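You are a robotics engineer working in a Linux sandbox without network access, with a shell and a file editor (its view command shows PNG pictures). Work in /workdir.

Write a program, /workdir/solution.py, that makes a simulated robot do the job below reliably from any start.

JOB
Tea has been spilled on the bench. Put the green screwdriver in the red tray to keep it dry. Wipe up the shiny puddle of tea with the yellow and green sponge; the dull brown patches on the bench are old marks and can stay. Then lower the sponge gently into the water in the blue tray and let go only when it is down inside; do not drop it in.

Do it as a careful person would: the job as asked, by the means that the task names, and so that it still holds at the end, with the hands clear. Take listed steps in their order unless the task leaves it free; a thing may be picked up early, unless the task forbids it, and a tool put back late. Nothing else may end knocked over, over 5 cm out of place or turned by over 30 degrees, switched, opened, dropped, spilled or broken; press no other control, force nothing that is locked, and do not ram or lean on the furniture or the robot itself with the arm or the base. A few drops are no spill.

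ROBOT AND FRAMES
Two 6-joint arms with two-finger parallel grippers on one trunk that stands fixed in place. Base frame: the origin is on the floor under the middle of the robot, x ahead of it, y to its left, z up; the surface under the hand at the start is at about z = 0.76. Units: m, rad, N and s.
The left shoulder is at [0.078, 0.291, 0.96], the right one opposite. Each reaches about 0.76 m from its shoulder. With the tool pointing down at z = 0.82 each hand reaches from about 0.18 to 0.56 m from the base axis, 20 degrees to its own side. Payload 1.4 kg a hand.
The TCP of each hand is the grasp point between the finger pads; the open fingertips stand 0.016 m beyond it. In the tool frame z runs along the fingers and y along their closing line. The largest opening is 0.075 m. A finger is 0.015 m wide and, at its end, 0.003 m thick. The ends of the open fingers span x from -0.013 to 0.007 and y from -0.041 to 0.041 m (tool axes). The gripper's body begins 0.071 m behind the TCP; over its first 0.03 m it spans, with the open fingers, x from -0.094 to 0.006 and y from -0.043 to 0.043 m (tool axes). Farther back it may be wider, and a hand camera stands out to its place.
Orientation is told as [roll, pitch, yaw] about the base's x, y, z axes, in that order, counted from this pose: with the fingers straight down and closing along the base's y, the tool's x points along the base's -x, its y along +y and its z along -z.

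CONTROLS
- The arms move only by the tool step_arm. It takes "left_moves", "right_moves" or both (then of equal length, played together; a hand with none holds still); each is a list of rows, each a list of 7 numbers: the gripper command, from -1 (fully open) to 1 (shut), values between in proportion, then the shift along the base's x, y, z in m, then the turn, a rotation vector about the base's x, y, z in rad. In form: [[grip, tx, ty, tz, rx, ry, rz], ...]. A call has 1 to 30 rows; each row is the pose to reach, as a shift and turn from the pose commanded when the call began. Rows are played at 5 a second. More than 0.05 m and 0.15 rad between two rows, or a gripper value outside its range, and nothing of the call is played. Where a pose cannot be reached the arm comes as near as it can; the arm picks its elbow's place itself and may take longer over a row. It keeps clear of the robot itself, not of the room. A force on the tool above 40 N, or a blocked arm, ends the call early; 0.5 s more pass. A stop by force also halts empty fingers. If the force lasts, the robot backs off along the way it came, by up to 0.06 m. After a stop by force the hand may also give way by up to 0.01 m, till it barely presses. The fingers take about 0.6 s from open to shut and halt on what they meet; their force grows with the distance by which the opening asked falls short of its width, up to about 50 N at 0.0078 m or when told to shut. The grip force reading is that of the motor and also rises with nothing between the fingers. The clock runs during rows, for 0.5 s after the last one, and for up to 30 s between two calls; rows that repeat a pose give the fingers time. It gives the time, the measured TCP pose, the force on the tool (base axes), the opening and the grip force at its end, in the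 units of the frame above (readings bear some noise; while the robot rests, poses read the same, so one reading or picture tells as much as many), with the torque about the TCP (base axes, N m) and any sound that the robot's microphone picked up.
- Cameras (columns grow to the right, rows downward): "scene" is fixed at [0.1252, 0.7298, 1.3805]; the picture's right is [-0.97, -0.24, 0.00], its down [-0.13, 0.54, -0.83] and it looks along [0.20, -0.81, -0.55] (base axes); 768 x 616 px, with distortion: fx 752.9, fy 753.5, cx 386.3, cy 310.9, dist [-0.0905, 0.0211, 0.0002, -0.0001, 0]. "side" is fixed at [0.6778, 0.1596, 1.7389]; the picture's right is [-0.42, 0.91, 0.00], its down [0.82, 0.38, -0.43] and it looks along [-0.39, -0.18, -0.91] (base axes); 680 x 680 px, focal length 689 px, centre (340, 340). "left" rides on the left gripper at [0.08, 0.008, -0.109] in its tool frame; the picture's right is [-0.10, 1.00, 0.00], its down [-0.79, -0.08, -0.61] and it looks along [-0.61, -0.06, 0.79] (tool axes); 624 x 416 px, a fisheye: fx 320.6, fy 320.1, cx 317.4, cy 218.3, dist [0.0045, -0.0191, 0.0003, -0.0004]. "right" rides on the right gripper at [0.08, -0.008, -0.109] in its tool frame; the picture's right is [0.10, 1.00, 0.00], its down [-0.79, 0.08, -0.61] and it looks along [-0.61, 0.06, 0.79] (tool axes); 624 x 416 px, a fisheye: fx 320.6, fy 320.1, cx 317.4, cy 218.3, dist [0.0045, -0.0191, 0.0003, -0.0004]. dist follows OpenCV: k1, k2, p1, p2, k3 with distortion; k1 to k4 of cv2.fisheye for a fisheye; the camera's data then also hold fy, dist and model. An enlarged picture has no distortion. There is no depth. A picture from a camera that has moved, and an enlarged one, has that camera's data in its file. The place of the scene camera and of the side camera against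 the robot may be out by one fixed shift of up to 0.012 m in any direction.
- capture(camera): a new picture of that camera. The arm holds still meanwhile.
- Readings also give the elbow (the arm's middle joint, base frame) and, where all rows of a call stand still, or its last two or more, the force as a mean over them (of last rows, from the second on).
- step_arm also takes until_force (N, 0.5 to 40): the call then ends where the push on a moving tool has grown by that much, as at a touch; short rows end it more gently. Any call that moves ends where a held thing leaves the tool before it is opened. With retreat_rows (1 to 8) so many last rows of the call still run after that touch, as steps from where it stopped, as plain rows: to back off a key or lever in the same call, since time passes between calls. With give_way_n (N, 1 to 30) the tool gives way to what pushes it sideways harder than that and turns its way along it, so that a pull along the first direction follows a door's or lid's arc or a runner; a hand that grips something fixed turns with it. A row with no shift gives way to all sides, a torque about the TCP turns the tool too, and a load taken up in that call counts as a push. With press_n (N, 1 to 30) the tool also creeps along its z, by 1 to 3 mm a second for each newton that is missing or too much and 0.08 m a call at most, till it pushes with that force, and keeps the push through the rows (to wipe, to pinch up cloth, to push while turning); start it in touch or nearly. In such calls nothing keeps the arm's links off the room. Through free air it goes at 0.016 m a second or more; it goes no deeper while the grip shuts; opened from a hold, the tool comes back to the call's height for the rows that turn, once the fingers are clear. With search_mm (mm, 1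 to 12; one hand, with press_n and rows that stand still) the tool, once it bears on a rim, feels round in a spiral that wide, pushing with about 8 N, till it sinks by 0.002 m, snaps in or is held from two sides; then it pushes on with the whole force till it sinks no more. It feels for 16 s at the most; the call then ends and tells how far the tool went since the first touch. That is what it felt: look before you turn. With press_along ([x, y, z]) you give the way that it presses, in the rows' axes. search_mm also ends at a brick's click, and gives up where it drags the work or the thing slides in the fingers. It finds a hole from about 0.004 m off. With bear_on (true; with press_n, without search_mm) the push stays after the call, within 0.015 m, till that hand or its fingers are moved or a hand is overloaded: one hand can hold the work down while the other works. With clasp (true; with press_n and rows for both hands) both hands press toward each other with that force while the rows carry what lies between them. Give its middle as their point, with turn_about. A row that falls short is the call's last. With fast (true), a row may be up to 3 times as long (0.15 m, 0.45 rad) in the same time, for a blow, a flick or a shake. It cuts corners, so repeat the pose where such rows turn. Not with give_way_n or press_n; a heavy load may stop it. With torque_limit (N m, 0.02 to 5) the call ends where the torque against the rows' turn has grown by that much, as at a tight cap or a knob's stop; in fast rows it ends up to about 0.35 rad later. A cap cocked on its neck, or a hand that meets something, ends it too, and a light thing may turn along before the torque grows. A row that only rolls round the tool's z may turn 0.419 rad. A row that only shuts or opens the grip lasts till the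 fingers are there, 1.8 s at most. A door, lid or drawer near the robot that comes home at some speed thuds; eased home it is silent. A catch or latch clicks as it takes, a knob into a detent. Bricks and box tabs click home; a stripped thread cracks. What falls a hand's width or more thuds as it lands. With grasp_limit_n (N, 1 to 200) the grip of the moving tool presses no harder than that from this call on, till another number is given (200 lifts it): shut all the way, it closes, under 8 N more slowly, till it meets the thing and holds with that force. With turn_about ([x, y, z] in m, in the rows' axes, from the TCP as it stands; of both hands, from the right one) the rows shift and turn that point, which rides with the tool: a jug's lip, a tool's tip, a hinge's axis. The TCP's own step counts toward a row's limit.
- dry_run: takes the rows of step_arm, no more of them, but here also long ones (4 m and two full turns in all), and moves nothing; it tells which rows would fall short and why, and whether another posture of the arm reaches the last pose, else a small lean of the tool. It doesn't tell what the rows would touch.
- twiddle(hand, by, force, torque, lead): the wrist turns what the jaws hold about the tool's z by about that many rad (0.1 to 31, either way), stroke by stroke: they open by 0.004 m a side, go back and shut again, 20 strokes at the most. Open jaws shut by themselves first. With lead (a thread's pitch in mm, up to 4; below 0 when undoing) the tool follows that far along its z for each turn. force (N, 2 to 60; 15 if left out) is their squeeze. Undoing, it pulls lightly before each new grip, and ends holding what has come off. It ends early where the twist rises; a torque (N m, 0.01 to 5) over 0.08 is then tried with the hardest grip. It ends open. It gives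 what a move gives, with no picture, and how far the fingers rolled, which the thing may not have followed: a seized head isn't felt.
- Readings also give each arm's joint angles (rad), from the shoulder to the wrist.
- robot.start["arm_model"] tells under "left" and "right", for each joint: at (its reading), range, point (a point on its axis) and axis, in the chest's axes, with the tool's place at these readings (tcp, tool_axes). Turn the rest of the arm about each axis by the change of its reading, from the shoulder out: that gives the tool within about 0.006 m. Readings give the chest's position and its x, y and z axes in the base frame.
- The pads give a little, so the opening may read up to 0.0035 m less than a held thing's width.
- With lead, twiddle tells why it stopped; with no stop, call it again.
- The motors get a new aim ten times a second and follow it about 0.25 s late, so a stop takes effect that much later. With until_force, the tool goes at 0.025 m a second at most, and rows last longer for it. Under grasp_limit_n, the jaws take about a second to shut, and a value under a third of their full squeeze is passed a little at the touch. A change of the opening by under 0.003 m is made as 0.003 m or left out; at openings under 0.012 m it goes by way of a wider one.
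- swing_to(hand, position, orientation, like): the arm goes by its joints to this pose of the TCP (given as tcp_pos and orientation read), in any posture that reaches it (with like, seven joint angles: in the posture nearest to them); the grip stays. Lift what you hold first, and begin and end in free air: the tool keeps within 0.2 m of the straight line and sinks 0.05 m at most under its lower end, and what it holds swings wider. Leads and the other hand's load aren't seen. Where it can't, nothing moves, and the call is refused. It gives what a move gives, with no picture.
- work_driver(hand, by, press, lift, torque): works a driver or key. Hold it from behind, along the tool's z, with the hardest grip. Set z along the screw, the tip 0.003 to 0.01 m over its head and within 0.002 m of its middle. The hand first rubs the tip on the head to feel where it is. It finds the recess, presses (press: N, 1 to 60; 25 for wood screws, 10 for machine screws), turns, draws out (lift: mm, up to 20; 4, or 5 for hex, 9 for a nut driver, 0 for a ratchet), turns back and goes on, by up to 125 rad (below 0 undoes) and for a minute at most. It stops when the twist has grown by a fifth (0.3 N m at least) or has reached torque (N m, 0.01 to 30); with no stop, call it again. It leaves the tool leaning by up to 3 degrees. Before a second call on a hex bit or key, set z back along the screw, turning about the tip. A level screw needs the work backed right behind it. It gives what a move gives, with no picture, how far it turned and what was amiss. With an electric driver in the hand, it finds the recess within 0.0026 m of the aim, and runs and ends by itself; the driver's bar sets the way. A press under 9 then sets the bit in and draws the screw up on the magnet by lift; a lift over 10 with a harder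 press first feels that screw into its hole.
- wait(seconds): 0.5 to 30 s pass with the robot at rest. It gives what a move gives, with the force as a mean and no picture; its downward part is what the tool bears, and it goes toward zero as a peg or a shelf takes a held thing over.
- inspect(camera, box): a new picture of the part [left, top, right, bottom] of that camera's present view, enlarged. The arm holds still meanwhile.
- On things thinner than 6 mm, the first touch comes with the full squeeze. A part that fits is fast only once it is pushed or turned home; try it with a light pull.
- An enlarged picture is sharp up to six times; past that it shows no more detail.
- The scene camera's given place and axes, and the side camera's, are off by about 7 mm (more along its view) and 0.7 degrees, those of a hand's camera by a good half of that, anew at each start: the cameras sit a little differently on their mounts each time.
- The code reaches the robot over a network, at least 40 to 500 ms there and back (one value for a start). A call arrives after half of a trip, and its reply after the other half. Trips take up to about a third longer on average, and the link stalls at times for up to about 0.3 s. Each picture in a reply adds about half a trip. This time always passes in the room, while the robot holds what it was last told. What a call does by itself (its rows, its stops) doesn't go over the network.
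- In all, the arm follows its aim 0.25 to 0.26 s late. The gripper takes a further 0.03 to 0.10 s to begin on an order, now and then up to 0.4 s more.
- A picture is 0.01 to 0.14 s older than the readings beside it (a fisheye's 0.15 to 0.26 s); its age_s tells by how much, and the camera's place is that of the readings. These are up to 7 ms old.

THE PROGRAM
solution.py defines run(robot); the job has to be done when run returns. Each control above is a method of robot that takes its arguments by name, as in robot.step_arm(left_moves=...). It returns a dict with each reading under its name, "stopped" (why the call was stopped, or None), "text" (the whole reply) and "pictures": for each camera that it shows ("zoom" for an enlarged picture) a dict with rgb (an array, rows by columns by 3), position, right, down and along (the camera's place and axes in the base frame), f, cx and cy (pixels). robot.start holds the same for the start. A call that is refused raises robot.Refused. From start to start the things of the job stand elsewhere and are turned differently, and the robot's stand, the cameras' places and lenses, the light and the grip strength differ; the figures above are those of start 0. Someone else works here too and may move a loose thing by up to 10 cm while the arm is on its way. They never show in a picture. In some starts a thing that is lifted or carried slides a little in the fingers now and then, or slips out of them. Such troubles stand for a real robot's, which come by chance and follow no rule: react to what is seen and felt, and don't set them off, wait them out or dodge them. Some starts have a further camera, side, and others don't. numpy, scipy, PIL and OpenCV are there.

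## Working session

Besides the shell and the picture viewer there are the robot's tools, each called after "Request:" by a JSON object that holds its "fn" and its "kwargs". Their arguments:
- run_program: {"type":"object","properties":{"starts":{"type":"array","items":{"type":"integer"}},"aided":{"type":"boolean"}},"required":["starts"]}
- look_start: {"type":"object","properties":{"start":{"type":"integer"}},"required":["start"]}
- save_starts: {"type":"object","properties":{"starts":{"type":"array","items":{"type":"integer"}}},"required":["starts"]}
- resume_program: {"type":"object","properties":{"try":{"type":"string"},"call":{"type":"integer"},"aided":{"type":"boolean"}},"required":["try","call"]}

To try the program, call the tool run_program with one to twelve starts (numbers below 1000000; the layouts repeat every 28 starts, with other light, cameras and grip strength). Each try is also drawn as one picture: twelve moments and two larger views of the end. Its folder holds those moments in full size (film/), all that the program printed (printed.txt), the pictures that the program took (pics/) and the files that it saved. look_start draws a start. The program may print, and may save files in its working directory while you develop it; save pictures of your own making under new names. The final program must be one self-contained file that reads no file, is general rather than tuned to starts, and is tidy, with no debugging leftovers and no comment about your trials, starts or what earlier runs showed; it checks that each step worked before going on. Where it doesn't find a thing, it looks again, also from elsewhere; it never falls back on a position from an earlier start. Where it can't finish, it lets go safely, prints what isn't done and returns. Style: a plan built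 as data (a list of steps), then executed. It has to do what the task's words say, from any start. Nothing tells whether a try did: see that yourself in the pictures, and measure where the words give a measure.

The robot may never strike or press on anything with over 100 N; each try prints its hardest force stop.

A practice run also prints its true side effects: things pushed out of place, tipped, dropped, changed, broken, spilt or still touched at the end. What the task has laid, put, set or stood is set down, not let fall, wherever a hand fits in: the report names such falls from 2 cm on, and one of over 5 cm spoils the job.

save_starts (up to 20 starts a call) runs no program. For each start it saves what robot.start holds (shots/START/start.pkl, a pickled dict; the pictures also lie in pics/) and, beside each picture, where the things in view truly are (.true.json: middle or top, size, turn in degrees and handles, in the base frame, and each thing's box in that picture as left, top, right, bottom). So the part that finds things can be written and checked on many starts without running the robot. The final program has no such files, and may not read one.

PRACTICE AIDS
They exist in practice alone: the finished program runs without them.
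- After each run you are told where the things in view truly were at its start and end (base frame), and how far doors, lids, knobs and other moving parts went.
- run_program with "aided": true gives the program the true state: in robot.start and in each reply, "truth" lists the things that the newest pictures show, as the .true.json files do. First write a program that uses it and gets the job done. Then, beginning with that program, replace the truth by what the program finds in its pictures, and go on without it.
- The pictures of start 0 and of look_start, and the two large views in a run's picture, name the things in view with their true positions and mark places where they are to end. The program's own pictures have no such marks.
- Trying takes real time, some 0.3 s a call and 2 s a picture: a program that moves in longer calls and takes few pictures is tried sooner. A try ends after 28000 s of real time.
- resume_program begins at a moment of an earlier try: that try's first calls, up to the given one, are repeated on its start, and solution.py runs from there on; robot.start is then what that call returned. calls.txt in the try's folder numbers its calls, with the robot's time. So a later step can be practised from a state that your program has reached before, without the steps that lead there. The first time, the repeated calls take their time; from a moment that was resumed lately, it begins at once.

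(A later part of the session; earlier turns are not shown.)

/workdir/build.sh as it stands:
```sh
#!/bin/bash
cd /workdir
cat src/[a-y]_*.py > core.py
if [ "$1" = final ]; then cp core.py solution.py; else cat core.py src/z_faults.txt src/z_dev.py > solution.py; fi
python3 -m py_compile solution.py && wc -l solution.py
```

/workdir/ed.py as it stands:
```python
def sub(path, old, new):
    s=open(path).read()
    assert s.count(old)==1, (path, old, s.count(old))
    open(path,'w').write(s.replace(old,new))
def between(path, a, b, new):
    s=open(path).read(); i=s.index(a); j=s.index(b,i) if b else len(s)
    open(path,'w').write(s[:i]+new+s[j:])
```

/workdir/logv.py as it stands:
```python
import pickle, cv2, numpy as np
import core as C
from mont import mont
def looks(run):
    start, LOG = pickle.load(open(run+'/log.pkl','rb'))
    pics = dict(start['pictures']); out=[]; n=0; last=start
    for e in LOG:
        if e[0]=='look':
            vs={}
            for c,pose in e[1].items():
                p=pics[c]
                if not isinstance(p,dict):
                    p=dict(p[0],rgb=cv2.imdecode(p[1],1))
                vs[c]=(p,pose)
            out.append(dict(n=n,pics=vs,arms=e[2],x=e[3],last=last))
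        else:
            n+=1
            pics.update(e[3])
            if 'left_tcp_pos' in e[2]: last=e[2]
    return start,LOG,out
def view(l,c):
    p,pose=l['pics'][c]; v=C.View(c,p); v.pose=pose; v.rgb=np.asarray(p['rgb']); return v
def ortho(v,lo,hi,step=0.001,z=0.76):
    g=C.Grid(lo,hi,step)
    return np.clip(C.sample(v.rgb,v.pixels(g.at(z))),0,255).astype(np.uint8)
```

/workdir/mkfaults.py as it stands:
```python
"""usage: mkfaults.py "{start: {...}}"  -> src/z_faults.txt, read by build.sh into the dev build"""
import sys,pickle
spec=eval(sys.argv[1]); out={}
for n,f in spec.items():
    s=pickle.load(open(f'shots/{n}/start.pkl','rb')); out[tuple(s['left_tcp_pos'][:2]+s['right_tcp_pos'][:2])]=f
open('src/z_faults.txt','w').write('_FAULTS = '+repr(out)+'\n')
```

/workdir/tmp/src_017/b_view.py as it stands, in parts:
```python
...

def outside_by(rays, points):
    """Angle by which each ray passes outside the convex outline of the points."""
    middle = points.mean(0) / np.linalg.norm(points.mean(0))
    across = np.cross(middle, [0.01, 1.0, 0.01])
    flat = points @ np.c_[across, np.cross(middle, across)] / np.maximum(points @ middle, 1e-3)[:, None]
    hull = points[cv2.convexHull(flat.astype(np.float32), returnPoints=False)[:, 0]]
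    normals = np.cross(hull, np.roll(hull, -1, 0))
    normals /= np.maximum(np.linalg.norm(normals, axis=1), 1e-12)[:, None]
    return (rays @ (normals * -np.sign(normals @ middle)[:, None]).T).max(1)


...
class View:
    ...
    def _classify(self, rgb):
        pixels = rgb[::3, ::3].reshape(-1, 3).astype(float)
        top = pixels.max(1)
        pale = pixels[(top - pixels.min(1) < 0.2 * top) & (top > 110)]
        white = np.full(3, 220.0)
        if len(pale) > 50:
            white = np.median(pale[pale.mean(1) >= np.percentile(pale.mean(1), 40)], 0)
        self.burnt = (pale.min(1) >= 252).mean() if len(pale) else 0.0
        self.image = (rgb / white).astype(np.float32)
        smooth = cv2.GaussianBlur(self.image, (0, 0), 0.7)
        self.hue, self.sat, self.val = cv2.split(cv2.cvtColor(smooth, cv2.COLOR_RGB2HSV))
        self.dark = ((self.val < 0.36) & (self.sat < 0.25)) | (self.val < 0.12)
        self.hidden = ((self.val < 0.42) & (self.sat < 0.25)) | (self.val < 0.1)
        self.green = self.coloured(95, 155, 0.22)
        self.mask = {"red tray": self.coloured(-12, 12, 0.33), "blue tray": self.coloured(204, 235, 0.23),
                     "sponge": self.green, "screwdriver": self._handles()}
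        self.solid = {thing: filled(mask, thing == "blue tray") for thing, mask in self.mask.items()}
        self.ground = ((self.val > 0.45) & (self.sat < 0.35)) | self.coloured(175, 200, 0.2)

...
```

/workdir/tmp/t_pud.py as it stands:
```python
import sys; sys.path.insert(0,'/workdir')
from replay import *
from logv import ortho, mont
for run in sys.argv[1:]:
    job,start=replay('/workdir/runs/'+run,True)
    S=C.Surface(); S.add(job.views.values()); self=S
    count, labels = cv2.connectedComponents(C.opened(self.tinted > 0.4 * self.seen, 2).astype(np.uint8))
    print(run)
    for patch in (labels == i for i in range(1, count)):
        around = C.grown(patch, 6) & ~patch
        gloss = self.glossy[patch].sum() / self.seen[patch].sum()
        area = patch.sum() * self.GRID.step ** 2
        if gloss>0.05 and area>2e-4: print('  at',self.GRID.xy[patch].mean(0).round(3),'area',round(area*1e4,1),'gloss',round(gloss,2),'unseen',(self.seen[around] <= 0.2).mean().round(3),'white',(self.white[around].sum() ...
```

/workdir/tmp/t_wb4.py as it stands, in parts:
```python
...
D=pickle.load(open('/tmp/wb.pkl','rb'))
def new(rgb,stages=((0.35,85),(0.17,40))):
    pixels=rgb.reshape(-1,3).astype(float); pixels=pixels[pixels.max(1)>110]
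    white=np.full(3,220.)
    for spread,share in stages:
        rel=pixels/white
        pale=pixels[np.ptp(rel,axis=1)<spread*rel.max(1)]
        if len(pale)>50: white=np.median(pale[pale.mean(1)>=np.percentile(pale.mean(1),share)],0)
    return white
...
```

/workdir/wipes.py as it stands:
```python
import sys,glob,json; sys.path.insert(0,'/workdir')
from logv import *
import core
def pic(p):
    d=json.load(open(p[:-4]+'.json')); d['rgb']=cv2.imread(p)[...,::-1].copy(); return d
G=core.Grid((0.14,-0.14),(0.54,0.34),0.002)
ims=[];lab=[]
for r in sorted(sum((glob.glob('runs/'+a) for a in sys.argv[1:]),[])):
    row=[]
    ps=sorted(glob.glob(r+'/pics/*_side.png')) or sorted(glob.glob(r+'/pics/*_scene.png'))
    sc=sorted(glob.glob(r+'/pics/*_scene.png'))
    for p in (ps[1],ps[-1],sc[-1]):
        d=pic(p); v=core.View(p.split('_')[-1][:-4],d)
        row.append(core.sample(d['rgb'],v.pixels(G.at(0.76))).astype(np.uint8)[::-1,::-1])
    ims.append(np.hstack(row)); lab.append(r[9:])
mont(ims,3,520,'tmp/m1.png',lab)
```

```bash
cd /workdir && cp -r src tmp/src_021 && cat > /tmp/e1.py <<'E'
from ed import *
sub('src/b_view.py','''        pixels = rgb[::3, ::3].reshape(-1, 3).astype(float)
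        top = pixels.max(1)
        pale = pixels[(top - pixels.min(1) < 0.2 * top) & (top > 110)]
        white = np.full(3, 220.0)
        if len(pale) > 50:
            white = np.median(pale[pale.mean(1) >= np.percentile(pale.mean(1), 40)], 0)
        self.burnt = (pale.min(1) >= 252).mean() if len(pale) else 0.0
''','''        white, self.burnt = bench_colour(rgb)
''')
sub('src/b_view.py','''def outside_by(rays, points):''','''def bench_colour(rgb):
    """The colour in which the white bench shows, and the share of it that is overexposed."""
    pixels = rgb[::3, ::3].reshape(-1, 3).astype(float)
    pixels, white = pixels[pixels.max(1) > 110], np.full(3, 220.0)
    for most_tint, percentile in ((0.35, 85), (0.2, 40)):
        balanced = pixels / white
        pale = pixels[np.ptp(balanced, axis=1) < most_tint * balanced.max(1)]
        if len(pale) > 50:
            white = np.median(pale[pale.mean(1) >= np.percentile(pale.mean(1), percentile)], 0)
    return white, (pale.min(1) >= 252).sum() / max(len(pale), 1)


def outside_by(rays, points):''')
E
PYTHONPATH=. python3 /tmp/e1.py && ./build.sh && sed -i 's/(0.17,40)/(0.2,40)/' tmp/t_wb4.py && python3 tmp/t_wb4.py | head -34 && python3 tmp/t_pud.py 018_start117 021_start30
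```

```text
1448 solution.py
0.02 260 255
0.03 146 133
0.04 57 41
0.05 18 12
0.07 7 1
worst new
runs/021_start30/pics/116_left.png [255. 254. 247.] [255. 254. 247.] 0.076 0.078
runs/014_start71/pics/149_left.png [254. 254. 253.] [254. 254. 253.] 0.052 0.069
runs/020_start9/pics/099_right.png [222. 213. 196.] [222. 213. 196.] 0.067 0.067
runs/021_start52/pics/117_left.png [255. 254. 245.] [255. 254. 242.] 0.06 0.062
runs/012_start9/pics/045_right.png [237. 227. 212.] [237. 227. 212.] 0.059 0.059
runs/013_start9/pics/045_right.png [235. 225. 210.] [235. 225. 210.] 0.059 0.059
runs/014_start64/pics/090_left.png [228. 253. 255.] [227. 253. 255.] 0.054 0.053
runs/016_start74/pics/187_left.png [254. 254. 249.] [254. 254. 249.] 0.05 0.052
runs/014_start71/pics/130_left.png [255. 253. 243.] [255. 253. 243.] 0.035 0.052
runs/013_start40/pics/121_left.png [254. 253. 249.] [254. 253. 249.] 0.052 0.051
runs/016_start74/pics/233_left.png [254. 254. 248.] [254. 254. 248.] 0.049 0.051
runs/014_start71/pics/105_left.png [255. 253. 242.] [255. 253. 242.] 0.033 0.05
biggest change
runs/018_start117/pics/085_left.png [104. 126. 121.] [231. 205. 182.] 0.215 0.001
runs/018_start117/pics/006_left.png [106. 127. 121.] [226. 201. 178.] 0.206 0.002
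runs/018_start117/pics/081_left.png [101. 122. 116.] [221. 196. 174.] 0.211 0.001
runs/018_start117/pics/160_left.png [111. 126. 117.] [220. 195. 173.] 0.164 0.001
runs/018_start117/pics/027_left.png [121. 126. 118.] [214. 190. 168.] 0.11 0.002
runs/018_start117/pics/142_left.png [134.5 129.5 126.5] [225. 200. 178.] 0.074 0.003
runs/018_start117/pics/156_left.png [138. 132. 128.] [227. 201. 179.] 0.067 0.002
runs/018_start117/pics/070_left.png [247. 223. 199.] [186. 163. 143.] 0.006 0.013
runs/018_start117/pics/151_left.png [166. 155. 151.] [222. 197. 175.] 0.062 0.001
runs/021_start30/pics/113_left.png [233. 212. 200.] [182. 164. 147.] 0.004 0.035
runs/021_start52/pics/037_right.png [245. 227. 208.] [198. 180. 164.] 0.005 0.018
runs/021_start52/pics/106_left.png [254. 253. 236.] [226. 209. 190.] 0.049 0.004
runs/018_start117/pics/039_left.png [253. 227. 203.] [208. 183. 163.] 0.007 0.005
runs/021_start30/pics/103_left.png [226. 206. 195.] [189. 170. 152.] 0.007 0.038
runs/016_start76/pics/037_right.png [234. 209. 193.] [192. 168. 154.] 0.002 0.014
018_start117
  at [0.329 0.029] area 53.9 gloss 0.51 unseen 0.0 white 0.97
021_start30
  at [ 0.431 -0.013] area 43.8 gloss 0.5 unseen 0.0 white 0.89
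```

```bash
cd /workdir && python3 mkfaults.py "{s:{'noside':1} for s in (30,54,29,33,61,40,53,64,76,71)}" && ./build.sh && cat src/z_faults.txt | cut -c1-300
```

```text
1448 solution.py
_FAULTS = {(0.2856, 0.1743, 0.2855, -0.4274): {'noside': 1}, (0.3132, 0.1148, 0.261, -0.0825): {'noside': 1}, (0.3076, 0.1263, 0.3035, -0.1468): {'noside': 1}, (0.3053, 0.2482, 0.2709, -0.0267): {'noside': 1}, (0.2997, 0.2577, 0.272, -0.0212): {'noside': 1}, (0.3462, 0.2738, 0.2691, -0.0503): {'nosi
```

Request:
{"fn": "run_program", "kwargs": {"starts": [30,54,29,33,61,40,53,64,76,71], "aided": true}}

```text
start 30: the program ran to its end; ended at 154 s after 103 calls; force stops 0; side effects: none; picture: runs/022_start30/film.png
truly, at the start (base frame, m): terminal screwdriver middle [0.384, -0.101, 0.768], turned 4.0 degrees; tray reject top [0.581, 0.012, 0.763], turned -96.0 degrees; sponge middle [0.519, 0.213, 0.776]; TO TEST tray middle [0.738, 0.229, 0.78], turned 3.0 degrees; wired led driver middle [0.334, -0.499, 0.77], turned 15.0 degrees; wired led driver middle [0.369, -0.488, 0.77], turned 16.0 degrees; output lead middle [0.342, -0.54, 0.774], turned 15.0 degrees; wired led driver middle [0.405, -0.477, 0.77], turned 16.0 degrees; output lead middle [0.379, -0.529, 0.774], turned 16.0 degrees; wired led driver middle [0.436, -0.456, 0.77], turned 16.0 degrees; output lead middle [0.412, -0.52, 0.773], turned 16.0 degrees; wire offcut middle [0.41, -0.356, 0.761], turned -90.0 degrees; lead cable middle [0.365, -0.571, 0.773], turned to 1.1 degrees (shut 0.0, open 75.0); lead cable middle [0.405, -0.556, 0.775], turned to 1.8 degrees (shut 0.0, open 75.0); output lead middle [0.441, -0.5, 0.774], turned 16.0 degrees; wire offcut middle [0.417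, -0.312, 0.761], turned -90.0 degrees
truly, at the end (base frame, m): terminal screwdriver middle [0.585, 0.015, 0.772], turned 101.0 degrees; tray reject top [0.585, 0.015, 0.763], turned -95.0 degrees; sponge middle [0.726, 0.227, 0.78]; TO TEST tray middle [0.738, 0.229, 0.78], turned 3.0 degrees; wire offcut middle [0.41, -0.356, 0.761], turned -90.0 degrees; wire offcut middle [0.417, -0.312, 0.761], turned -90.0 degrees; wire offcut middle [0.429, -0.291, 0.761], turned -90.0 degrees; lead plug middle [0.451, -0.337, 0.764], turned to -0.1 degrees (shut 0.0, open 75.0); wire offcut middle [0.44, -0.277, 0.761], turned -90.0 degrees; wired led driver middle [0.334, -0.499, 0.77], turned 15.0 degrees; wired led driver middle [0.369, -0.488, 0.77], turned 16.0 degrees; wire offcut middle [0.452, -0.276, 0.761], turned -90.0 degrees; lead plug middle [0.465, -0.301, 0.764], turned to -0.1 degrees (shut 0.0, open 75.0); wired led driver middle [0.405, -0.477, 0.77], turned 16.0 degrees; terminal release button middle [0.332, -0.523, 0.779], slid to -0.0 (shut 0.0, open 0.002); terminal release button middle [0.368, -0.513, 0.779], slid to -0.0 (shut 0.0, open 0.002)
truly, parts that move: lead cable turns from 0 (shut) to 75 (open) degrees: 1.1 at the start, 1.1 to 1.1 on the way, 1.1 at the end; lead cable turns from 0 (shut) to 75 (open) degrees: 1.8 at the start, 1.8 to 1.8 on the way, 1.8 at the end; lead plug turns from 0 (shut) to 75 (open) degrees: -0.1 at the start, -0.1 to -0.1 on the way, -0.1 at the end; lead plug turns from 0 (shut) to 75 (open) degrees: -0.1 at the start, -0.1 to -0.1 on the way, -0.1 at the end; lead cable turns from 0 (shut) to 75 (open) degrees: -0.1 at the start, -0.1 to -0 on the way, -0 at the end; terminal release button slides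 from 0 (shut) to 2 (open) mm: -0 at the start, -0 to -0 on the way, -0 at the end; lead plug turns from 0 (shut) to 75 (open) degrees: 0 at the start, 0 to 0 on the way, 0 at the end; crimping pliers handle turns from 0 (shut) to 32 (open) degrees: 0 at the start, 0 to 0 on the way, 0 at the end
 t [153.2]

start 54: the program ran to its end; ended at 144 s after 100 calls; force stops 0; side effects: none; picture: runs/022_start54/film.png
truly, at the start (base frame, m): terminal screwdriver middle [0.295, -0.276, 0.768], turned -53.0 degrees; tray reject top [0.59, -0.06, 0.763], turned 0.0 degrees; sponge middle [0.386, 0.195, 0.776]; TO TEST tray middle [0.622, 0.157, 0.78], turned 7.0 degrees; lead plug middle [0.378, -0.181, 0.764], turned to 0.0 degrees (shut 0.0, open 75.0); lead cable middle [0.391, -0.232, 0.763], turned to -0.0 degrees (shut 0.0, open 75.0); output lead middle [0.408, -0.267, 0.763], turned -141.0 degrees; rubber band middle [0.421, -0.279, 0.761], turned -90.0 degrees; wire offcut middle [0.39, -0.327, 0.761], turned -90.0 degrees; wire offcut middle [0.402, -0.326, 0.761], turned -90.0 degrees; wire offcut middle [0.379, -0.341, 0.761], turned -90.0 degrees; crimping pliers middle [0.517, -0.22, 0.766], turned 12.0 degrees; wire offcut middle [0.367, -0.362, 0.761], turned -90.0 degrees; crimping pliers handle middle [0.521, -0.248, 0.766], turned to 0.0 degrees (shut 0.0, open 32.0); lead plug middle [0.415, -0.351, 0.764], turned to -0.1 degrees (shut 0.0, open 75.0); REJECT tray middle [0.59, -0.06, 0.78], turned 0.0 degrees
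truly, at the end (base frame, m): terminal screwdriver middle [0.611, -0.043, 0.772], turned -13.0 degrees; tray reject top [0.595, -0.059, 0.763], turned 0.0 degrees; sponge middle [0.625, 0.157, 0.78]; TO TEST tray middle [0.622, 0.157, 0.78], turned 7.0 degrees; wire offcut middle [0.367, -0.362, 0.761], turned -90.0 degrees; wire offcut middle [0.379, -0.341, 0.761], turned -90.0 degrees; wire offcut middle [0.39, -0.327, 0.761], turned -90.0 degrees; wire offcut middle [0.36, -0.406, 0.761], turned -90.0 degrees; wire offcut middle [0.402, -0.326, 0.761], turned -90.0 degrees; lead plug middle [0.401, -0.387, 0.764], turned to -0.1 degrees (shut 0.0, open 75.0); lead plug middle [0.415, -0.351, 0.764], turned to -0.1 degrees (shut 0.0, open 75.0); output lead middle [0.408, -0.267, 0.763], turned -141.0 degrees; lead cable middle [0.391, -0.232, 0.763], turned to -0.0 degrees (shut 0.0, open 75.0); rubber band middle [0.421, -0.279, 0.761], turned -90.0 degrees; lead cable middle [0.428, -0.402, 0.763], turned to -0.1 degrees (shut 0.0, open 75.0); lead plug middle [0.378, -0.181, 0.764], turned to 0.0 degrees (shut 0.0, open 75.0)
truly, parts that move: lead plug turns from 0 (shut) to 75 (open) degrees: 0 at the start, 0 to 0 on the way, 0 at the end; lead cable turns from 0 (shut) to 75 (open) degrees: -0 at the start, -0 to -0 on the way, -0 at the end; crimping pliers handle turns from 0 (shut) to 32 (open) degrees: 0 at the start, 0 to 0 on the way, 0 at the end; lead plug turns from 0 (shut) to 75 (open) degrees: -0.1 at the start, -0.1 to -0.1 on the way, -0.1 at the end; lead plug turns from 0 (shut) to 75 (open) degrees: -0.1 at the start, -0.1 to -0.1 on the way, -0.1 at the end; lead cable turns from 0 (shut) to 75 (open) degrees: -0 at the start, -0 to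 -0 on the way, -0 at the end; lead cable turns from 0 (shut) to 75 (open) degrees: -0.1 at the start, -0.1 to -0.1 on the way, -0.1 at the end; flat nose pliers handle turns from 0 (shut) to 32 (open) degrees: -0 at the start, -0 to -0 on the way, -0 at the end
 t [143.4]

start 29: the program ran to its end; ended at 161 s after 108 calls; force stops 0; side effects: none; picture: runs/022_start29/film.png
truly, at the start (base frame, m): terminal screwdriver middle [0.311, -0.23, 0.768], turned 78.0 degrees; tray reject top [0.617, -0.061, 0.763], turned -177.0 degrees; sponge middle [0.432, 0.088, 0.776]; TO TEST tray middle [0.604, 0.133, 0.78], turned -14.0 degrees; lead plug middle [0.378, -0.181, 0.764], turned to 0.0 degrees (shut 0.0, open 75.0); lead cable middle [0.391, -0.232, 0.763], turned to -0.0 degrees (shut 0.0, open 75.0); output lead middle [0.408, -0.267, 0.763], turned -141.0 degrees; rubber band middle [0.421, -0.279, 0.761], turned -90.0 degrees; wire offcut middle [0.39, -0.327, 0.761], turned -90.0 degrees; wire offcut middle [0.402, -0.326, 0.761], turned -90.0 degrees; wire offcut middle [0.379, -0.341, 0.761], turned -90.0 degrees; crimping pliers middle [0.517, -0.22, 0.766], turned 12.0 degrees; wire offcut middle [0.367, -0.362, 0.761], turned -90.0 degrees; lead plug middle [0.415, -0.351, 0.764], turned to -0.1 degrees (shut 0.0, open 75.0); crimping pliers handle middle [0.521, -0.248, 0.766], turned to 0.0 degrees (shut 0.0, open 32.0); lead plug middle [0.401, -0.387, 0.764], turned to -0.1 degrees (shut 0.0, open 75.0)
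truly, at the end (base frame, m): terminal screwdriver middle [0.645, -0.058, 0.772], turned 3.0 degrees; tray reject top [0.618, -0.063, 0.763], turned -176.0 degrees; sponge middle [0.604, 0.136, 0.78]; TO TEST tray middle [0.604, 0.133, 0.78], turned -14.0 degrees; wire offcut middle [0.367, -0.362, 0.761], turned -90.0 degrees; wire offcut middle [0.379, -0.341, 0.761], turned -90.0 degrees; wire offcut middle [0.39, -0.327, 0.761], turned -90.0 degrees; wire offcut middle [0.36, -0.406, 0.761], turned -90.0 degrees; wire offcut middle [0.402, -0.326, 0.761], turned -90.0 degrees; lead plug middle [0.401, -0.387, 0.764], turned to -0.1 degrees (shut 0.0, open 75.0); lead plug middle [0.415, -0.351, 0.764], turned to -0.1 degrees (shut 0.0, open 75.0); output lead middle [0.408, -0.267, 0.763], turned -141.0 degrees; lead cable middle [0.391, -0.232, 0.763], turned to -0.0 degrees (shut 0.0, open 75.0); rubber band middle [0.421, -0.279, 0.761], turned -90.0 degrees; lead cable middle [0.428, -0.402, 0.763], turned to -0.1 degrees (shut 0.0, open 75.0); lead cable middle [0.423, -0.435, 0.763], turned to -0.1 degrees (shut 0.0, open 75.0)
truly, parts that move: lead plug turns from 0 (shut) to 75 (open) degrees: 0 at the start, 0 to 0 on the way, 0 at the end; lead cable turns from 0 (shut) to 75 (open) degrees: -0 at the start, -0 to -0 on the way, -0 at the end; lead plug turns from 0 (shut) to 75 (open) degrees: -0.1 at the start, -0.1 to -0.1 on the way, -0.1 at the end; crimping pliers handle turns from 0 (shut) to 32 (open) degrees: 0 at the start, 0 to 0 on the way, 0 at the end; lead plug turns from 0 (shut) to 75 (open) degrees: -0.1 at the start, -0.1 to -0.1 on the way, -0.1 at the end; lead cable turns from 0 (shut) to 75 (open) degrees: -0 at the start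, -0 to -0 on the way, -0 at the end; lead cable turns from 0 (shut) to 75 (open) degrees: -0.1 at the start, -0.1 to -0.1 on the way, -0.1 at the end; lead cable turns from 0 (shut) to 75 (open) degrees: -0.1 at the start, -0.1 to -0.1 on the way, -0.1 at the end
 t [160.1]

start 33: the program ran to its end; ended at 170 s after 103 calls; force stops 0; side effects: none; picture: runs/022_start33/film.png
truly, at the start (base frame, m): terminal screwdriver middle [0.257, -0.089, 0.768], turned -122.0 degrees; tray reject top [0.54, 0.04, 0.763], turned 0.0 degrees; sponge middle [0.32, 0.165, 0.776]; TO TEST tray middle [0.549, 0.259, 0.78], turned 98.0 degrees; lead plug middle [0.328, -0.081, 0.764], turned to 0.0 degrees (shut 0.0, open 75.0); lead cable middle [0.341, -0.132, 0.763], turned to -0.0 degrees (shut 0.0, open 75.0); output lead middle [0.358, -0.167, 0.763], turned -141.0 degrees; rubber band middle [0.371, -0.179, 0.761], turned -90.0 degrees; wire offcut middle [0.34, -0.227, 0.761], turned -90.0 degrees; crimping pliers middle [0.467, -0.12, 0.766], turned 12.0 degrees; wire offcut middle [0.352, -0.226, 0.761], turned -90.0 degrees; wire offcut middle [0.329, -0.241, 0.761], turned -90.0 degrees; crimping pliers handle middle [0.471, -0.148, 0.766], turned to 0.0 degrees (shut 0.0, open 32.0); wire offcut middle [0.317, -0.262, 0.761], turned -90.0 degrees; lead plug middle [0.365, -0.251, 0.764], turned to -0.1 degrees (shut 0.0, open 75.0); lead plug middle [0.351, -0.287, 0.764], turned to -0.1 degrees (shut 0.0, open 75.0)
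truly, at the end (base frame, m): terminal screwdriver middle [0.557, 0.038, 0.772], turned 0.0 degrees; tray reject top [0.54, 0.044, 0.763], turned 0.0 degrees; sponge middle [0.554, 0.271, 0.78]; TO TEST tray middle [0.549, 0.259, 0.78], turned 98.0 degrees; wire offcut middle [0.31, -0.306, 0.761], turned -90.0 degrees; wired led driver middle [0.336, -0.406, 0.77], turned 16.0 degrees; lead plug middle [0.351, -0.287, 0.764], turned to -0.1 degrees (shut 0.0, open 75.0); terminal release button middle [0.335, -0.431, 0.779], slid to -0.0 (shut 0.0, open 0.002); wire offcut middle [0.317, -0.262, 0.761], turned -90.0 degrees; wired led driver middle [0.305, -0.427, 0.77], turned 16.0 degrees; lead cable middle [0.373, -0.335, 0.763], turned to -0.1 degrees (shut 0.0, open 75.0); lead plug middle [0.375, -0.37, 0.764], turned to -0.0 degrees (shut 0.0, open 75.0); terminal release button middle [0.304, -0.452, 0.779], slid to -0.0 (shut 0.0, open 0.002); lead cable middle [0.378, -0.302, 0.763], turned to -0.1 degrees (shut 0.0, open 75.0); wired led driver middle [0.269, -0.438, 0.77], turned 16.0 degrees; output lead middle [0.391, -0.339, 0.762], turned -153.0 degrees
truly, parts that move: lead plug turns from 0 (shut) to 75 (open) degrees: 0 at the start, 0 to 0 on the way, 0 at the end; lead cable turns from 0 (shut) to 75 (open) degrees: -0 at the start, -0.1 to -0 on the way, -0 at the end; crimping pliers handle turns from 0 (shut) to 32 (open) degrees: 0 at the start, 0 to 0 on the way, 0 at the end; lead plug turns from 0 (shut) to 75 (open) degrees: -0.1 at the start, -0.1 to -0.1 on the way, -0.1 at the end; lead plug turns from 0 (shut) to 75 (open) degrees: -0.1 at the start, -0.1 to -0.1 on the way, -0.1 at the end; terminal release button slides from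 0 (shut) to 2 (open) mm: -0 at the start, -0 to -0 on the way, -0 at the end; lead cable turns from 0 (shut) to 75 (open) degrees: -0.1 at the start, -0.1 to -0.1 on the way, -0.1 at the end; lead plug turns from 0 (shut) to 75 (open) degrees: -0 at the start, -0 to -0 on the way, -0 at the end
 t [168.6]

start 61: the program ran to its end; ended at 191 s after 119 calls; force stops 0; side effects: none; picture: runs/022_start61/film.png
truly, at the start (base frame, m): terminal screwdriver middle [0.257, -0.089, 0.768], turned -122.0 degrees; tray reject top [0.54, 0.04, 0.763], turned 0.0 degrees; sponge middle [0.32, 0.165, 0.776]; TO TEST tray middle [0.549, 0.259, 0.78], turned 98.0 degrees; lead plug middle [0.328, -0.081, 0.764], turned to 0.0 degrees (shut 0.0, open 75.0); lead cable middle [0.341, -0.132, 0.763], turned to -0.0 degrees (shut 0.0, open 75.0); output lead middle [0.358, -0.167, 0.763], turned -141.0 degrees; rubber band middle [0.371, -0.179, 0.761], turned -90.0 degrees; crimping pliers middle [0.467, -0.12, 0.766], turned 12.0 degrees; wire offcut middle [0.34, -0.227, 0.761], turned -90.0 degrees; wire offcut middle [0.352, -0.226, 0.761], turned -90.0 degrees; wire offcut middle [0.329, -0.241, 0.761], turned -90.0 degrees; crimping pliers handle middle [0.471, -0.148, 0.766], turned to 0.0 degrees (shut 0.0, open 32.0); wire offcut middle [0.317, -0.262, 0.761], turned -90.0 degrees; lead plug middle [0.365, -0.251, 0.764], turned to -0.1 degrees (shut 0.0, open 75.0); REJECT tray middle [0.54, 0.04, 0.78], turned 0.0 degrees
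truly, at the end (base frame, m): terminal screwdriver middle [0.554, 0.038, 0.772], turned 0.0 degrees; tray reject top [0.541, 0.043, 0.763], turned 0.0 degrees; sponge middle [0.552, 0.28, 0.78]; TO TEST tray middle [0.549, 0.259, 0.78], turned 98.0 degrees; wire offcut middle [0.31, -0.306, 0.761], turned -90.0 degrees; wired led driver middle [0.336, -0.406, 0.77], turned 16.0 degrees; lead plug middle [0.351, -0.287, 0.764], turned to -0.1 degrees (shut 0.0, open 75.0); terminal release button middle [0.335, -0.431, 0.779], slid to -0.0 (shut 0.0, open 0.002); wire offcut middle [0.317, -0.262, 0.761], turned -90.0 degrees; wired led driver middle [0.305, -0.427, 0.77], turned 16.0 degrees; lead cable middle [0.373, -0.335, 0.763], turned to -0.1 degrees (shut 0.0, open 75.0); lead plug middle [0.375, -0.37, 0.764], turned to -0.0 degrees (shut 0.0, open 75.0); lead cable middle [0.378, -0.302, 0.763], turned to -0.1 degrees (shut 0.0, open 75.0); terminal release button middle [0.304, -0.452, 0.779], slid to -0.0 (shut 0.0, open 0.002); wired led driver middle [0.269, -0.438, 0.77], turned 16.0 degrees; output lead middle [0.391, -0.339, 0.762], turned -153.0 degrees
truly, parts that move: lead plug turns from 0 (shut) to 75 (open) degrees: 0 at the start, 0 to 0 on the way, 0 at the end; lead cable turns from 0 (shut) to 75 (open) degrees: -0 at the start, -0.1 to -0 on the way, -0 at the end; crimping pliers handle turns from 0 (shut) to 32 (open) degrees: 0 at the start, 0 to 0 on the way, 0 at the end; lead plug turns from 0 (shut) to 75 (open) degrees: -0.1 at the start, -0.1 to -0.1 on the way, -0.1 at the end; lead plug turns from 0 (shut) to 75 (open) degrees: -0.1 at the start, -0.1 to -0.1 on the way, -0.1 at the end; terminal release button slides from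 0 (shut) to 2 (open) mm: -0 at the start, -0 to -0 on the way, -0 at the end; lead cable turns from 0 (shut) to 75 (open) degrees: -0.1 at the start, -0.1 to -0.1 on the way, -0.1 at the end; lead plug turns from 0 (shut) to 75 (open) degrees: -0 at the start, -0 to -0 on the way, -0 at the end
Setback: the screwdriver has moved t [190.2]

start 40: the program ran to its end; ended at 161 s after 101 calls; force stops 0; side effects: none; picture: runs/022_start40/film.png
truly, at the start (base frame, m): terminal screwdriver middle [0.26, -0.23, 0.768], turned -77.0 degrees; tray reject top [0.54, -0.01, 0.763], turned 0.0 degrees; sponge middle [0.352, 0.243, 0.776]; TO TEST tray middle [0.53, 0.225, 0.78], turned -165.0 degrees; lead plug middle [0.328, -0.131, 0.764], turned to 0.0 degrees (shut 0.0, open 75.0); lead cable middle [0.341, -0.182, 0.763], turned to -0.0 degrees (shut 0.0, open 75.0); output lead middle [0.358, -0.217, 0.763], turned -141.0 degrees; rubber band middle [0.371, -0.229, 0.761], turned -90.0 degrees; crimping pliers middle [0.467, -0.17, 0.766], turned 12.0 degrees; wire offcut middle [0.34, -0.277, 0.761], turned -90.0 degrees; wire offcut middle [0.352, -0.276, 0.761], turned -90.0 degrees; crimping pliers handle middle [0.471, -0.198, 0.766], turned to 0.0 degrees (shut 0.0, open 32.0); wire offcut middle [0.329, -0.291, 0.761], turned -90.0 degrees; wire offcut middle [0.317, -0.312, 0.761], turned -90.0 degrees; lead plug middle [0.365, -0.301, 0.764], turned to -0.1 degrees (shut 0.0, open 75.0); REJECT tray middle [0.54, -0.01, 0.78], turned 0.0 degrees
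truly, at the end (base frame, m): terminal screwdriver middle [0.556, 0.012, 0.772], turned 135.0 degrees; tray reject top [0.542, -0.009, 0.763], turned 0.0 degrees; sponge middle [0.525, 0.223, 0.78]; TO TEST tray middle [0.53, 0.225, 0.78], turned -165.0 degrees; wire offcut middle [0.317, -0.312, 0.761], turned -90.0 degrees; wire offcut middle [0.31, -0.356, 0.761], turned -90.0 degrees; wire offcut middle [0.329, -0.291, 0.761], turned -90.0 degrees; lead plug middle [0.351, -0.337, 0.764], turned to -0.1 degrees (shut 0.0, open 75.0); wire offcut middle [0.34, -0.277, 0.761], turned -90.0 degrees; lead plug middle [0.365, -0.301, 0.764], turned to -0.1 degrees (shut 0.0, open 75.0); wire offcut middle [0.352, -0.276, 0.761], turned -90.0 degrees; lead cable middle [0.378, -0.352, 0.763], turned to -0.1 degrees (shut 0.0, open 75.0); lead cable middle [0.373, -0.385, 0.763], turned to -0.1 degrees (shut 0.0, open 75.0); output lead middle [0.399, -0.347, 0.762], turned -10.0 degrees; output lead middle [0.391, -0.389, 0.762], turned -153.0 degrees; output lead middle [0.358, -0.217, 0.763], turned -141.0 degrees
truly, parts that move: lead plug turns from 0 (shut) to 75 (open) degrees: 0 at the start, 0 to 0 on the way, 0 at the end; lead cable turns from 0 (shut) to 75 (open) degrees: -0 at the start, -0 to -0 on the way, -0 at the end; crimping pliers handle turns from 0 (shut) to 32 (open) degrees: 0 at the start, 0 to 0 on the way, 0 at the end; lead plug turns from 0 (shut) to 75 (open) degrees: -0.1 at the start, -0.1 to -0.1 on the way, -0.1 at the end; lead plug turns from 0 (shut) to 75 (open) degrees: -0.1 at the start, -0.1 to -0.1 on the way, -0.1 at the end; lead cable turns from 0 (shut) to 75 (open) degrees: -0.1 at the start, -0.1 to -0.1 on the way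, -0.1 at the end; lead cable turns from 0 (shut) to 75 (open) degrees: -0.1 at the start, -0.1 to -0.1 on the way, -0.1 at the end; lead cable turns from 0 (shut) to 75 (open) degrees: -0 at the start, -0 to -0 on the way, -0 at the end
 t [159.7]

start 53: the program ran to its end; ended at 211 s after 113 calls; force stops 0; side effects: none; picture: runs/022_start53/film.png
truly, at the start (base frame, m): terminal screwdriver middle [0.298, -0.223, 0.768], turned 161.0 degrees; tray reject top [0.576, 0.032, 0.763], turned -172.0 degrees; sponge middle [0.35, 0.279, 0.776]; TO TEST tray middle [0.524, 0.261, 0.78], turned -72.0 degrees; lead plug middle [0.378, -0.081, 0.764], turned to 0.0 degrees (shut 0.0, open 75.0); lead cable middle [0.391, -0.132, 0.763], turned to -0.0 degrees (shut 0.0, open 75.0); output lead middle [0.408, -0.167, 0.763], turned -141.0 degrees; rubber band middle [0.421, -0.179, 0.761], turned -90.0 degrees; wire offcut middle [0.39, -0.227, 0.761], turned -90.0 degrees; wire offcut middle [0.402, -0.226, 0.761], turned -90.0 degrees; wire offcut middle [0.379, -0.241, 0.761], turned -90.0 degrees; wire offcut middle [0.367, -0.262, 0.761], turned -90.0 degrees; crimping pliers middle [0.517, -0.12, 0.766], turned 12.0 degrees; lead plug middle [0.415, -0.251, 0.764], turned to -0.1 degrees (shut 0.0, open 75.0); crimping pliers handle middle [0.521, -0.148, 0.766], turned to 0.0 degrees (shut 0.0, open 32.0); lead plug middle [0.401, -0.287, 0.764], turned to -0.1 degrees (shut 0.0, open 75.0)
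truly, at the end (base frame, m): terminal screwdriver middle [0.559, 0.036, 0.772], turned 160.0 degrees; tray reject top [0.576, 0.032, 0.763], turned -172.0 degrees; sponge middle [0.523, 0.285, 0.78]; TO TEST tray middle [0.524, 0.261, 0.78], turned -72.0 degrees; wire offcut middle [0.36, -0.306, 0.761], turned -90.0 degrees; wired led driver middle [0.319, -0.438, 0.77], turned 16.0 degrees; wired led driver middle [0.355, -0.427, 0.77], turned 16.0 degrees; wired led driver middle [0.284, -0.449, 0.77], turned 15.0 degrees; wire offcut middle [0.367, -0.262, 0.761], turned -90.0 degrees; terminal release button middle [0.318, -0.463, 0.779], slid to -0.0 (shut 0.0, open 0.002); wired led driver middle [0.386, -0.406, 0.77], turned 16.0 degrees; terminal release button middle [0.354, -0.452, 0.779], slid to -0.0 (shut 0.0, open 0.002); terminal release button middle [0.385, -0.431, 0.779], slid to -0.0 (shut 0.0, open 0.002); terminal release button middle [0.282, -0.473, 0.779], slid to -0.0 (shut 0.0, open 0.002); lead plug middle [0.401, -0.287, 0.764], turned to -0.1 degrees (shut 0.0, open 75.0); wire offcut middle [0.379, -0.241, 0.761], turned -90.0 degrees
truly, parts that move: lead plug turns from 0 (shut) to 75 (open) degrees: 0 at the start, 0 to 0 on the way, 0 at the end; lead cable turns from 0 (shut) to 75 (open) degrees: -0 at the start, -0.1 to -0 on the way, -0 at the end; lead plug turns from 0 (shut) to 75 (open) degrees: -0.1 at the start, -0.1 to -0.1 on the way, -0.1 at the end; crimping pliers handle turns from 0 (shut) to 32 (open) degrees: 0 at the start, 0 to 0 on the way, 0 at the end; lead plug turns from 0 (shut) to 75 (open) degrees: -0.1 at the start, -0.1 to -0.1 on the way, -0.1 at the end; terminal release button slides from 0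 (shut) to 2 (open) mm: -0 at the start, -0 to -0 on the way, -0 at the end; lead plug turns from 0 (shut) to 75 (open) degrees: -0.1 at the start, -0.1 to 0 on the way, -0.1 at the end; lead cable turns from 0 (shut) to 75 (open) degrees: -0 at the start, -0 to -0 on the way, -0 at the end
 t [208.4]

start 64: the program ran to its end; ended at 153 s after 100 calls; force stops 0; side effects: none; picture: runs/022_start64/film.png
truly, at the start (base frame, m): terminal screwdriver middle [0.236, -0.152, 0.768], turned 81.0 degrees; tray reject top [0.54, -0.01, 0.763], turned 0.0 degrees; sponge middle [0.279, 0.245, 0.776]; TO TEST tray middle [0.471, 0.21, 0.78], turned -139.0 degrees; lead plug middle [0.328, -0.131, 0.764], turned to 0.0 degrees (shut 0.0, open 75.0); lead cable middle [0.341, -0.182, 0.763], turned to -0.0 degrees (shut 0.0, open 75.0); output lead middle [0.358, -0.217, 0.763], turned -141.0 degrees; rubber band middle [0.371, -0.229, 0.761], turned -90.0 degrees; crimping pliers middle [0.467, -0.17, 0.766], turned 12.0 degrees; wire offcut middle [0.34, -0.277, 0.761], turned -90.0 degrees; wire offcut middle [0.352, -0.276, 0.761], turned -90.0 degrees; crimping pliers handle middle [0.471, -0.198, 0.766], turned to 0.0 degrees (shut 0.0, open 32.0); wire offcut middle [0.329, -0.291, 0.761], turned -90.0 degrees; REJECT tray middle [0.54, -0.01, 0.78], turned 0.0 degrees; lead plug middle [0.365, -0.301, 0.764], turned to -0.1 degrees (shut 0.0, open 75.0); wire offcut middle [0.317, -0.312, 0.761], turned -90.0 degrees
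truly, at the end (base frame, m): terminal screwdriver middle [0.515, -0.001, 0.772], turned 136.0 degrees; tray reject top [0.543, -0.01, 0.763], turned 0.0 degrees; sponge middle [0.468, 0.205, 0.78]; TO TEST tray middle [0.471, 0.21, 0.78], turned -139.0 degrees; wire offcut middle [0.31, -0.356, 0.761], turned -90.0 degrees; wire offcut middle [0.317, -0.312, 0.761], turned -90.0 degrees; lead plug middle [0.351, -0.337, 0.764], turned to -0.1 degrees (shut 0.0, open 75.0); wire offcut middle [0.329, -0.291, 0.761], turned -90.0 degrees; lead plug middle [0.365, -0.301, 0.764], turned to -0.1 degrees (shut 0.0, open 75.0); wire offcut middle [0.34, -0.277, 0.761], turned -90.0 degrees; wire offcut middle [0.352, -0.276, 0.761], turned -90.0 degrees; lead cable middle [0.378, -0.352, 0.763], turned to -0.1 degrees (shut 0.0, open 75.0); lead cable middle [0.373, -0.385, 0.763], turned to -0.1 degrees (shut 0.0, open 75.0); output lead middle [0.399, -0.347, 0.762], turned -10.0 degrees; output lead middle [0.391, -0.389, 0.762], turned -153.0 degrees; lead plug middle [0.375, -0.42, 0.764], turned to -0.0 degrees (shut 0.0, open 75.0)
truly, parts that move: lead plug turns from 0 (shut) to 75 (open) degrees: 0 at the start, 0 to 0 on the way, 0 at the end; lead cable turns from 0 (shut) to 75 (open) degrees: -0 at the start, -0 to -0 on the way, -0 at the end; crimping pliers handle turns from 0 (shut) to 32 (open) degrees: 0 at the start, 0 to 0 on the way, 0 at the end; lead plug turns from 0 (shut) to 75 (open) degrees: -0.1 at the start, -0.1 to -0.1 on the way, -0.1 at the end; lead plug turns from 0 (shut) to 75 (open) degrees: -0.1 at the start, -0.1 to -0.1 on the way, -0.1 at the end; lead cable turns from 0 (shut) to 75 (open) degrees: -0.1 at the start, -0.1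 to -0.1 on the way, -0.1 at the end; lead cable turns from 0 (shut) to 75 (open) degrees: -0.1 at the start, -0.1 to -0.1 on the way, -0.1 at the end; lead plug turns from 0 (shut) to 75 (open) degrees: -0 at the start, -0 to -0 on the way, -0 at the end
 t [152.7]

start 76: the program ran to its end; ended at 142 s after 100 calls; force stops 0; side effects: none; picture: runs/022_start76/film.png
truly, at the start (base frame, m): terminal screwdriver middle [0.29, -0.332, 0.768], turned 61.0 degrees; tray reject top [0.625, -0.079, 0.763], turned 2.0 degrees; sponge middle [0.361, 0.166, 0.776]; TO TEST tray middle [0.639, 0.164, 0.78], turned -95.0 degrees; lead plug middle [0.378, -0.181, 0.764], turned to 0.0 degrees (shut 0.0, open 75.0); lead cable middle [0.391, -0.232, 0.763], turned to -0.0 degrees (shut 0.0, open 75.0); output lead middle [0.408, -0.267, 0.763], turned -141.0 degrees; rubber band middle [0.421, -0.279, 0.761], turned -90.0 degrees; wire offcut middle [0.39, -0.327, 0.761], turned -90.0 degrees; wire offcut middle [0.402, -0.326, 0.761], turned -90.0 degrees; wire offcut middle [0.379, -0.341, 0.761], turned -90.0 degrees; crimping pliers middle [0.517, -0.22, 0.766], turned 12.0 degrees; wire offcut middle [0.367, -0.362, 0.761], turned -90.0 degrees; lead plug middle [0.415, -0.351, 0.764], turned to -0.1 degrees (shut 0.0, open 75.0); crimping pliers handle middle [0.521, -0.248, 0.766], turned to 0.0 degrees (shut 0.0, open 32.0); lead plug middle [0.401, -0.387, 0.764], turned to -0.1 degrees (shut 0.0, open 75.0)
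truly, at the end (base frame, m): terminal screwdriver middle [0.646, -0.058, 0.772], turned 0.0 degrees; tray reject top [0.631, -0.078, 0.763], turned 2.0 degrees; sponge middle [0.651, 0.184, 0.78]; TO TEST tray middle [0.639, 0.164, 0.78], turned -95.0 degrees; wire offcut middle [0.367, -0.362, 0.761], turned -90.0 degrees; wire offcut middle [0.379, -0.341, 0.761], turned -90.0 degrees; wire offcut middle [0.39, -0.327, 0.761], turned -90.0 degrees; wire offcut middle [0.36, -0.406, 0.761], turned -90.0 degrees; wire offcut middle [0.402, -0.326, 0.761], turned -90.0 degrees; lead plug middle [0.401, -0.387, 0.764], turned to -0.1 degrees (shut 0.0, open 75.0); lead plug middle [0.415, -0.351, 0.764], turned to -0.1 degrees (shut 0.0, open 75.0); output lead middle [0.408, -0.267, 0.763], turned -141.0 degrees; lead cable middle [0.391, -0.232, 0.763], turned to -0.0 degrees (shut 0.0, open 75.0); rubber band middle [0.421, -0.279, 0.761], turned -90.0 degrees; lead cable middle [0.428, -0.402, 0.763], turned to -0.1 degrees (shut 0.0, open 75.0); lead plug middle [0.378, -0.181, 0.764], turned to 0.0 degrees (shut 0.0, open 75.0)
truly, parts that move: lead plug turns from 0 (shut) to 75 (open) degrees: 0 at the start, 0 to 0 on the way, 0 at the end; lead cable turns from 0 (shut) to 75 (open) degrees: -0 at the start, -0 to -0 on the way, -0 at the end; lead plug turns from 0 (shut) to 75 (open) degrees: -0.1 at the start, -0.1 to -0.1 on the way, -0.1 at the end; crimping pliers handle turns from 0 (shut) to 32 (open) degrees: 0 at the start, 0 to 0 on the way, 0 at the end; lead plug turns from 0 (shut) to 75 (open) degrees: -0.1 at the start, -0.1 to -0.1 on the way, -0.1 at the end; lead cable turns from 0 (shut) to 75 (open) degrees: -0 at the start, -0 to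 -0 on the way, -0 at the end; lead cable turns from 0 (shut) to 75 (open) degrees: -0.1 at the start, -0.1 to -0.1 on the way, -0.1 at the end; lead plug turns from 0 (shut) to 75 (open) degrees: -0.1 at the start, -0.1 to -0.1 on the way, -0.1 at the end
 t [141.4]

start 71: the program ran to its end; ended at 214 s after 118 calls; force stops 0; side effects: none; picture: runs/022_start71/film.png
truly, at the start (base frame, m): terminal screwdriver middle [0.254, -0.217, 0.768], turned -151.0 degrees; tray reject top [0.558, -0.001, 0.763], turned 3.0 degrees; sponge middle [0.342, 0.237, 0.776]; TO TEST tray middle [0.543, 0.224, 0.78], turned -91.0 degrees; lead plug middle [0.328, -0.131, 0.764], turned to 0.0 degrees (shut 0.0, open 75.0); lead cable middle [0.341, -0.182, 0.763], turned to -0.0 degrees (shut 0.0, open 75.0); output lead middle [0.358, -0.217, 0.763], turned -141.0 degrees; rubber band middle [0.371, -0.229, 0.761], turned -90.0 degrees; crimping pliers middle [0.467, -0.17, 0.766], turned 12.0 degrees; wire offcut middle [0.34, -0.277, 0.761], turned -90.0 degrees; wire offcut middle [0.352, -0.276, 0.761], turned -90.0 degrees; wire offcut middle [0.329, -0.291, 0.761], turned -90.0 degrees; crimping pliers handle middle [0.471, -0.198, 0.766], turned to 0.0 degrees (shut 0.0, open 32.0); wire offcut middle [0.317, -0.312, 0.761], turned -90.0 degrees; lead plug middle [0.365, -0.301, 0.764], turned to -0.1 degrees (shut 0.0, open 75.0); lead plug middle [0.351, -0.337, 0.764], turned to -0.1 degrees (shut 0.0, open 75.0)
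truly, at the end (base frame, m): terminal screwdriver middle [0.596, -0.002, 0.772], turned -41.0 degrees; tray reject top [0.562, 0.0, 0.763], turned 3.0 degrees; sponge middle [0.547, 0.247, 0.78]; TO TEST tray middle [0.543, 0.224, 0.78], turned -91.0 degrees; wire offcut middle [0.31, -0.356, 0.761], turned -90.0 degrees; wire offcut middle [0.317, -0.312, 0.761], turned -90.0 degrees; lead plug middle [0.351, -0.337, 0.764], turned to -0.1 degrees (shut 0.0, open 75.0); wire offcut middle [0.329, -0.291, 0.761], turned -90.0 degrees; lead plug middle [0.365, -0.301, 0.764], turned to -0.1 degrees (shut 0.0, open 75.0); wire offcut middle [0.34, -0.277, 0.761], turned -90.0 degrees; wire offcut middle [0.352, -0.276, 0.761], turned -90.0 degrees; lead cable middle [0.378, -0.352, 0.763], turned to -0.1 degrees (shut 0.0, open 75.0); lead cable middle [0.373, -0.385, 0.763], turned to -0.1 degrees (shut 0.0, open 75.0); output lead middle [0.399, -0.347, 0.762], turned -10.0 degrees; output lead middle [0.391, -0.389, 0.762], turned -153.0 degrees; wired led driver middle [0.336, -0.456, 0.77], turned 16.0 degrees
truly, parts that move: lead plug turns from 0 (shut) to 75 (open) degrees: 0 at the start, 0 to 0 on the way, 0 at the end; lead cable turns from 0 (shut) to 75 (open) degrees: -0 at the start, -0 to -0 on the way, -0 at the end; crimping pliers handle turns from 0 (shut) to 32 (open) degrees: 0 at the start, 0 to 0 on the way, 0 at the end; lead plug turns from 0 (shut) to 75 (open) degrees: -0.1 at the start, -0.1 to -0.1 on the way, -0.1 at the end; lead plug turns from 0 (shut) to 75 (open) degrees: -0.1 at the start, -0.1 to -0.1 on the way, -0.1 at the end; lead cable turns from 0 (shut) to 75 (open) degrees: -0.1 at the start, -0.1 to -0.1 on the way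, -0.1 at the end; lead cable turns from 0 (shut) to 75 (open) degrees: -0.1 at the start, -0.1 to -0.1 on the way, -0.1 at the end; lead plug turns from 0 (shut) to 75 (open) degrees: -0 at the start, -0 to -0 on the way, -0 at the end
Setback: the screwdriver has moved t [211.8]
```

```bash
cd /workdir && python3 events.py '022_*' 2>&1 | cut -c1-260; python3 wipes.py '022_*'
```

```text
022_start29 plug gap 35 | 
022_start30 plug gap 9000 | 
022_start33 plug gap 51 | 
022_start40 plug gap 62 | 
022_start53 plug gap 51 | 
022_start54 plug gap 53 | 
022_start61 plug gap 51 #13 terminal [26. 91.  0.] | 
022_start64 plug gap 50 | 
022_start71 plug gap 45 #10 terminal [ 14. -28.   0.] | 
022_start76 plug gap 55 | Traceback (most recent call last):
  File "/workdir/wipes.py", line 12, in <module>
    for p in (ps[1],ps[-1],sc[-1]):
              ~~^^^
IndexError: list index out of range
```

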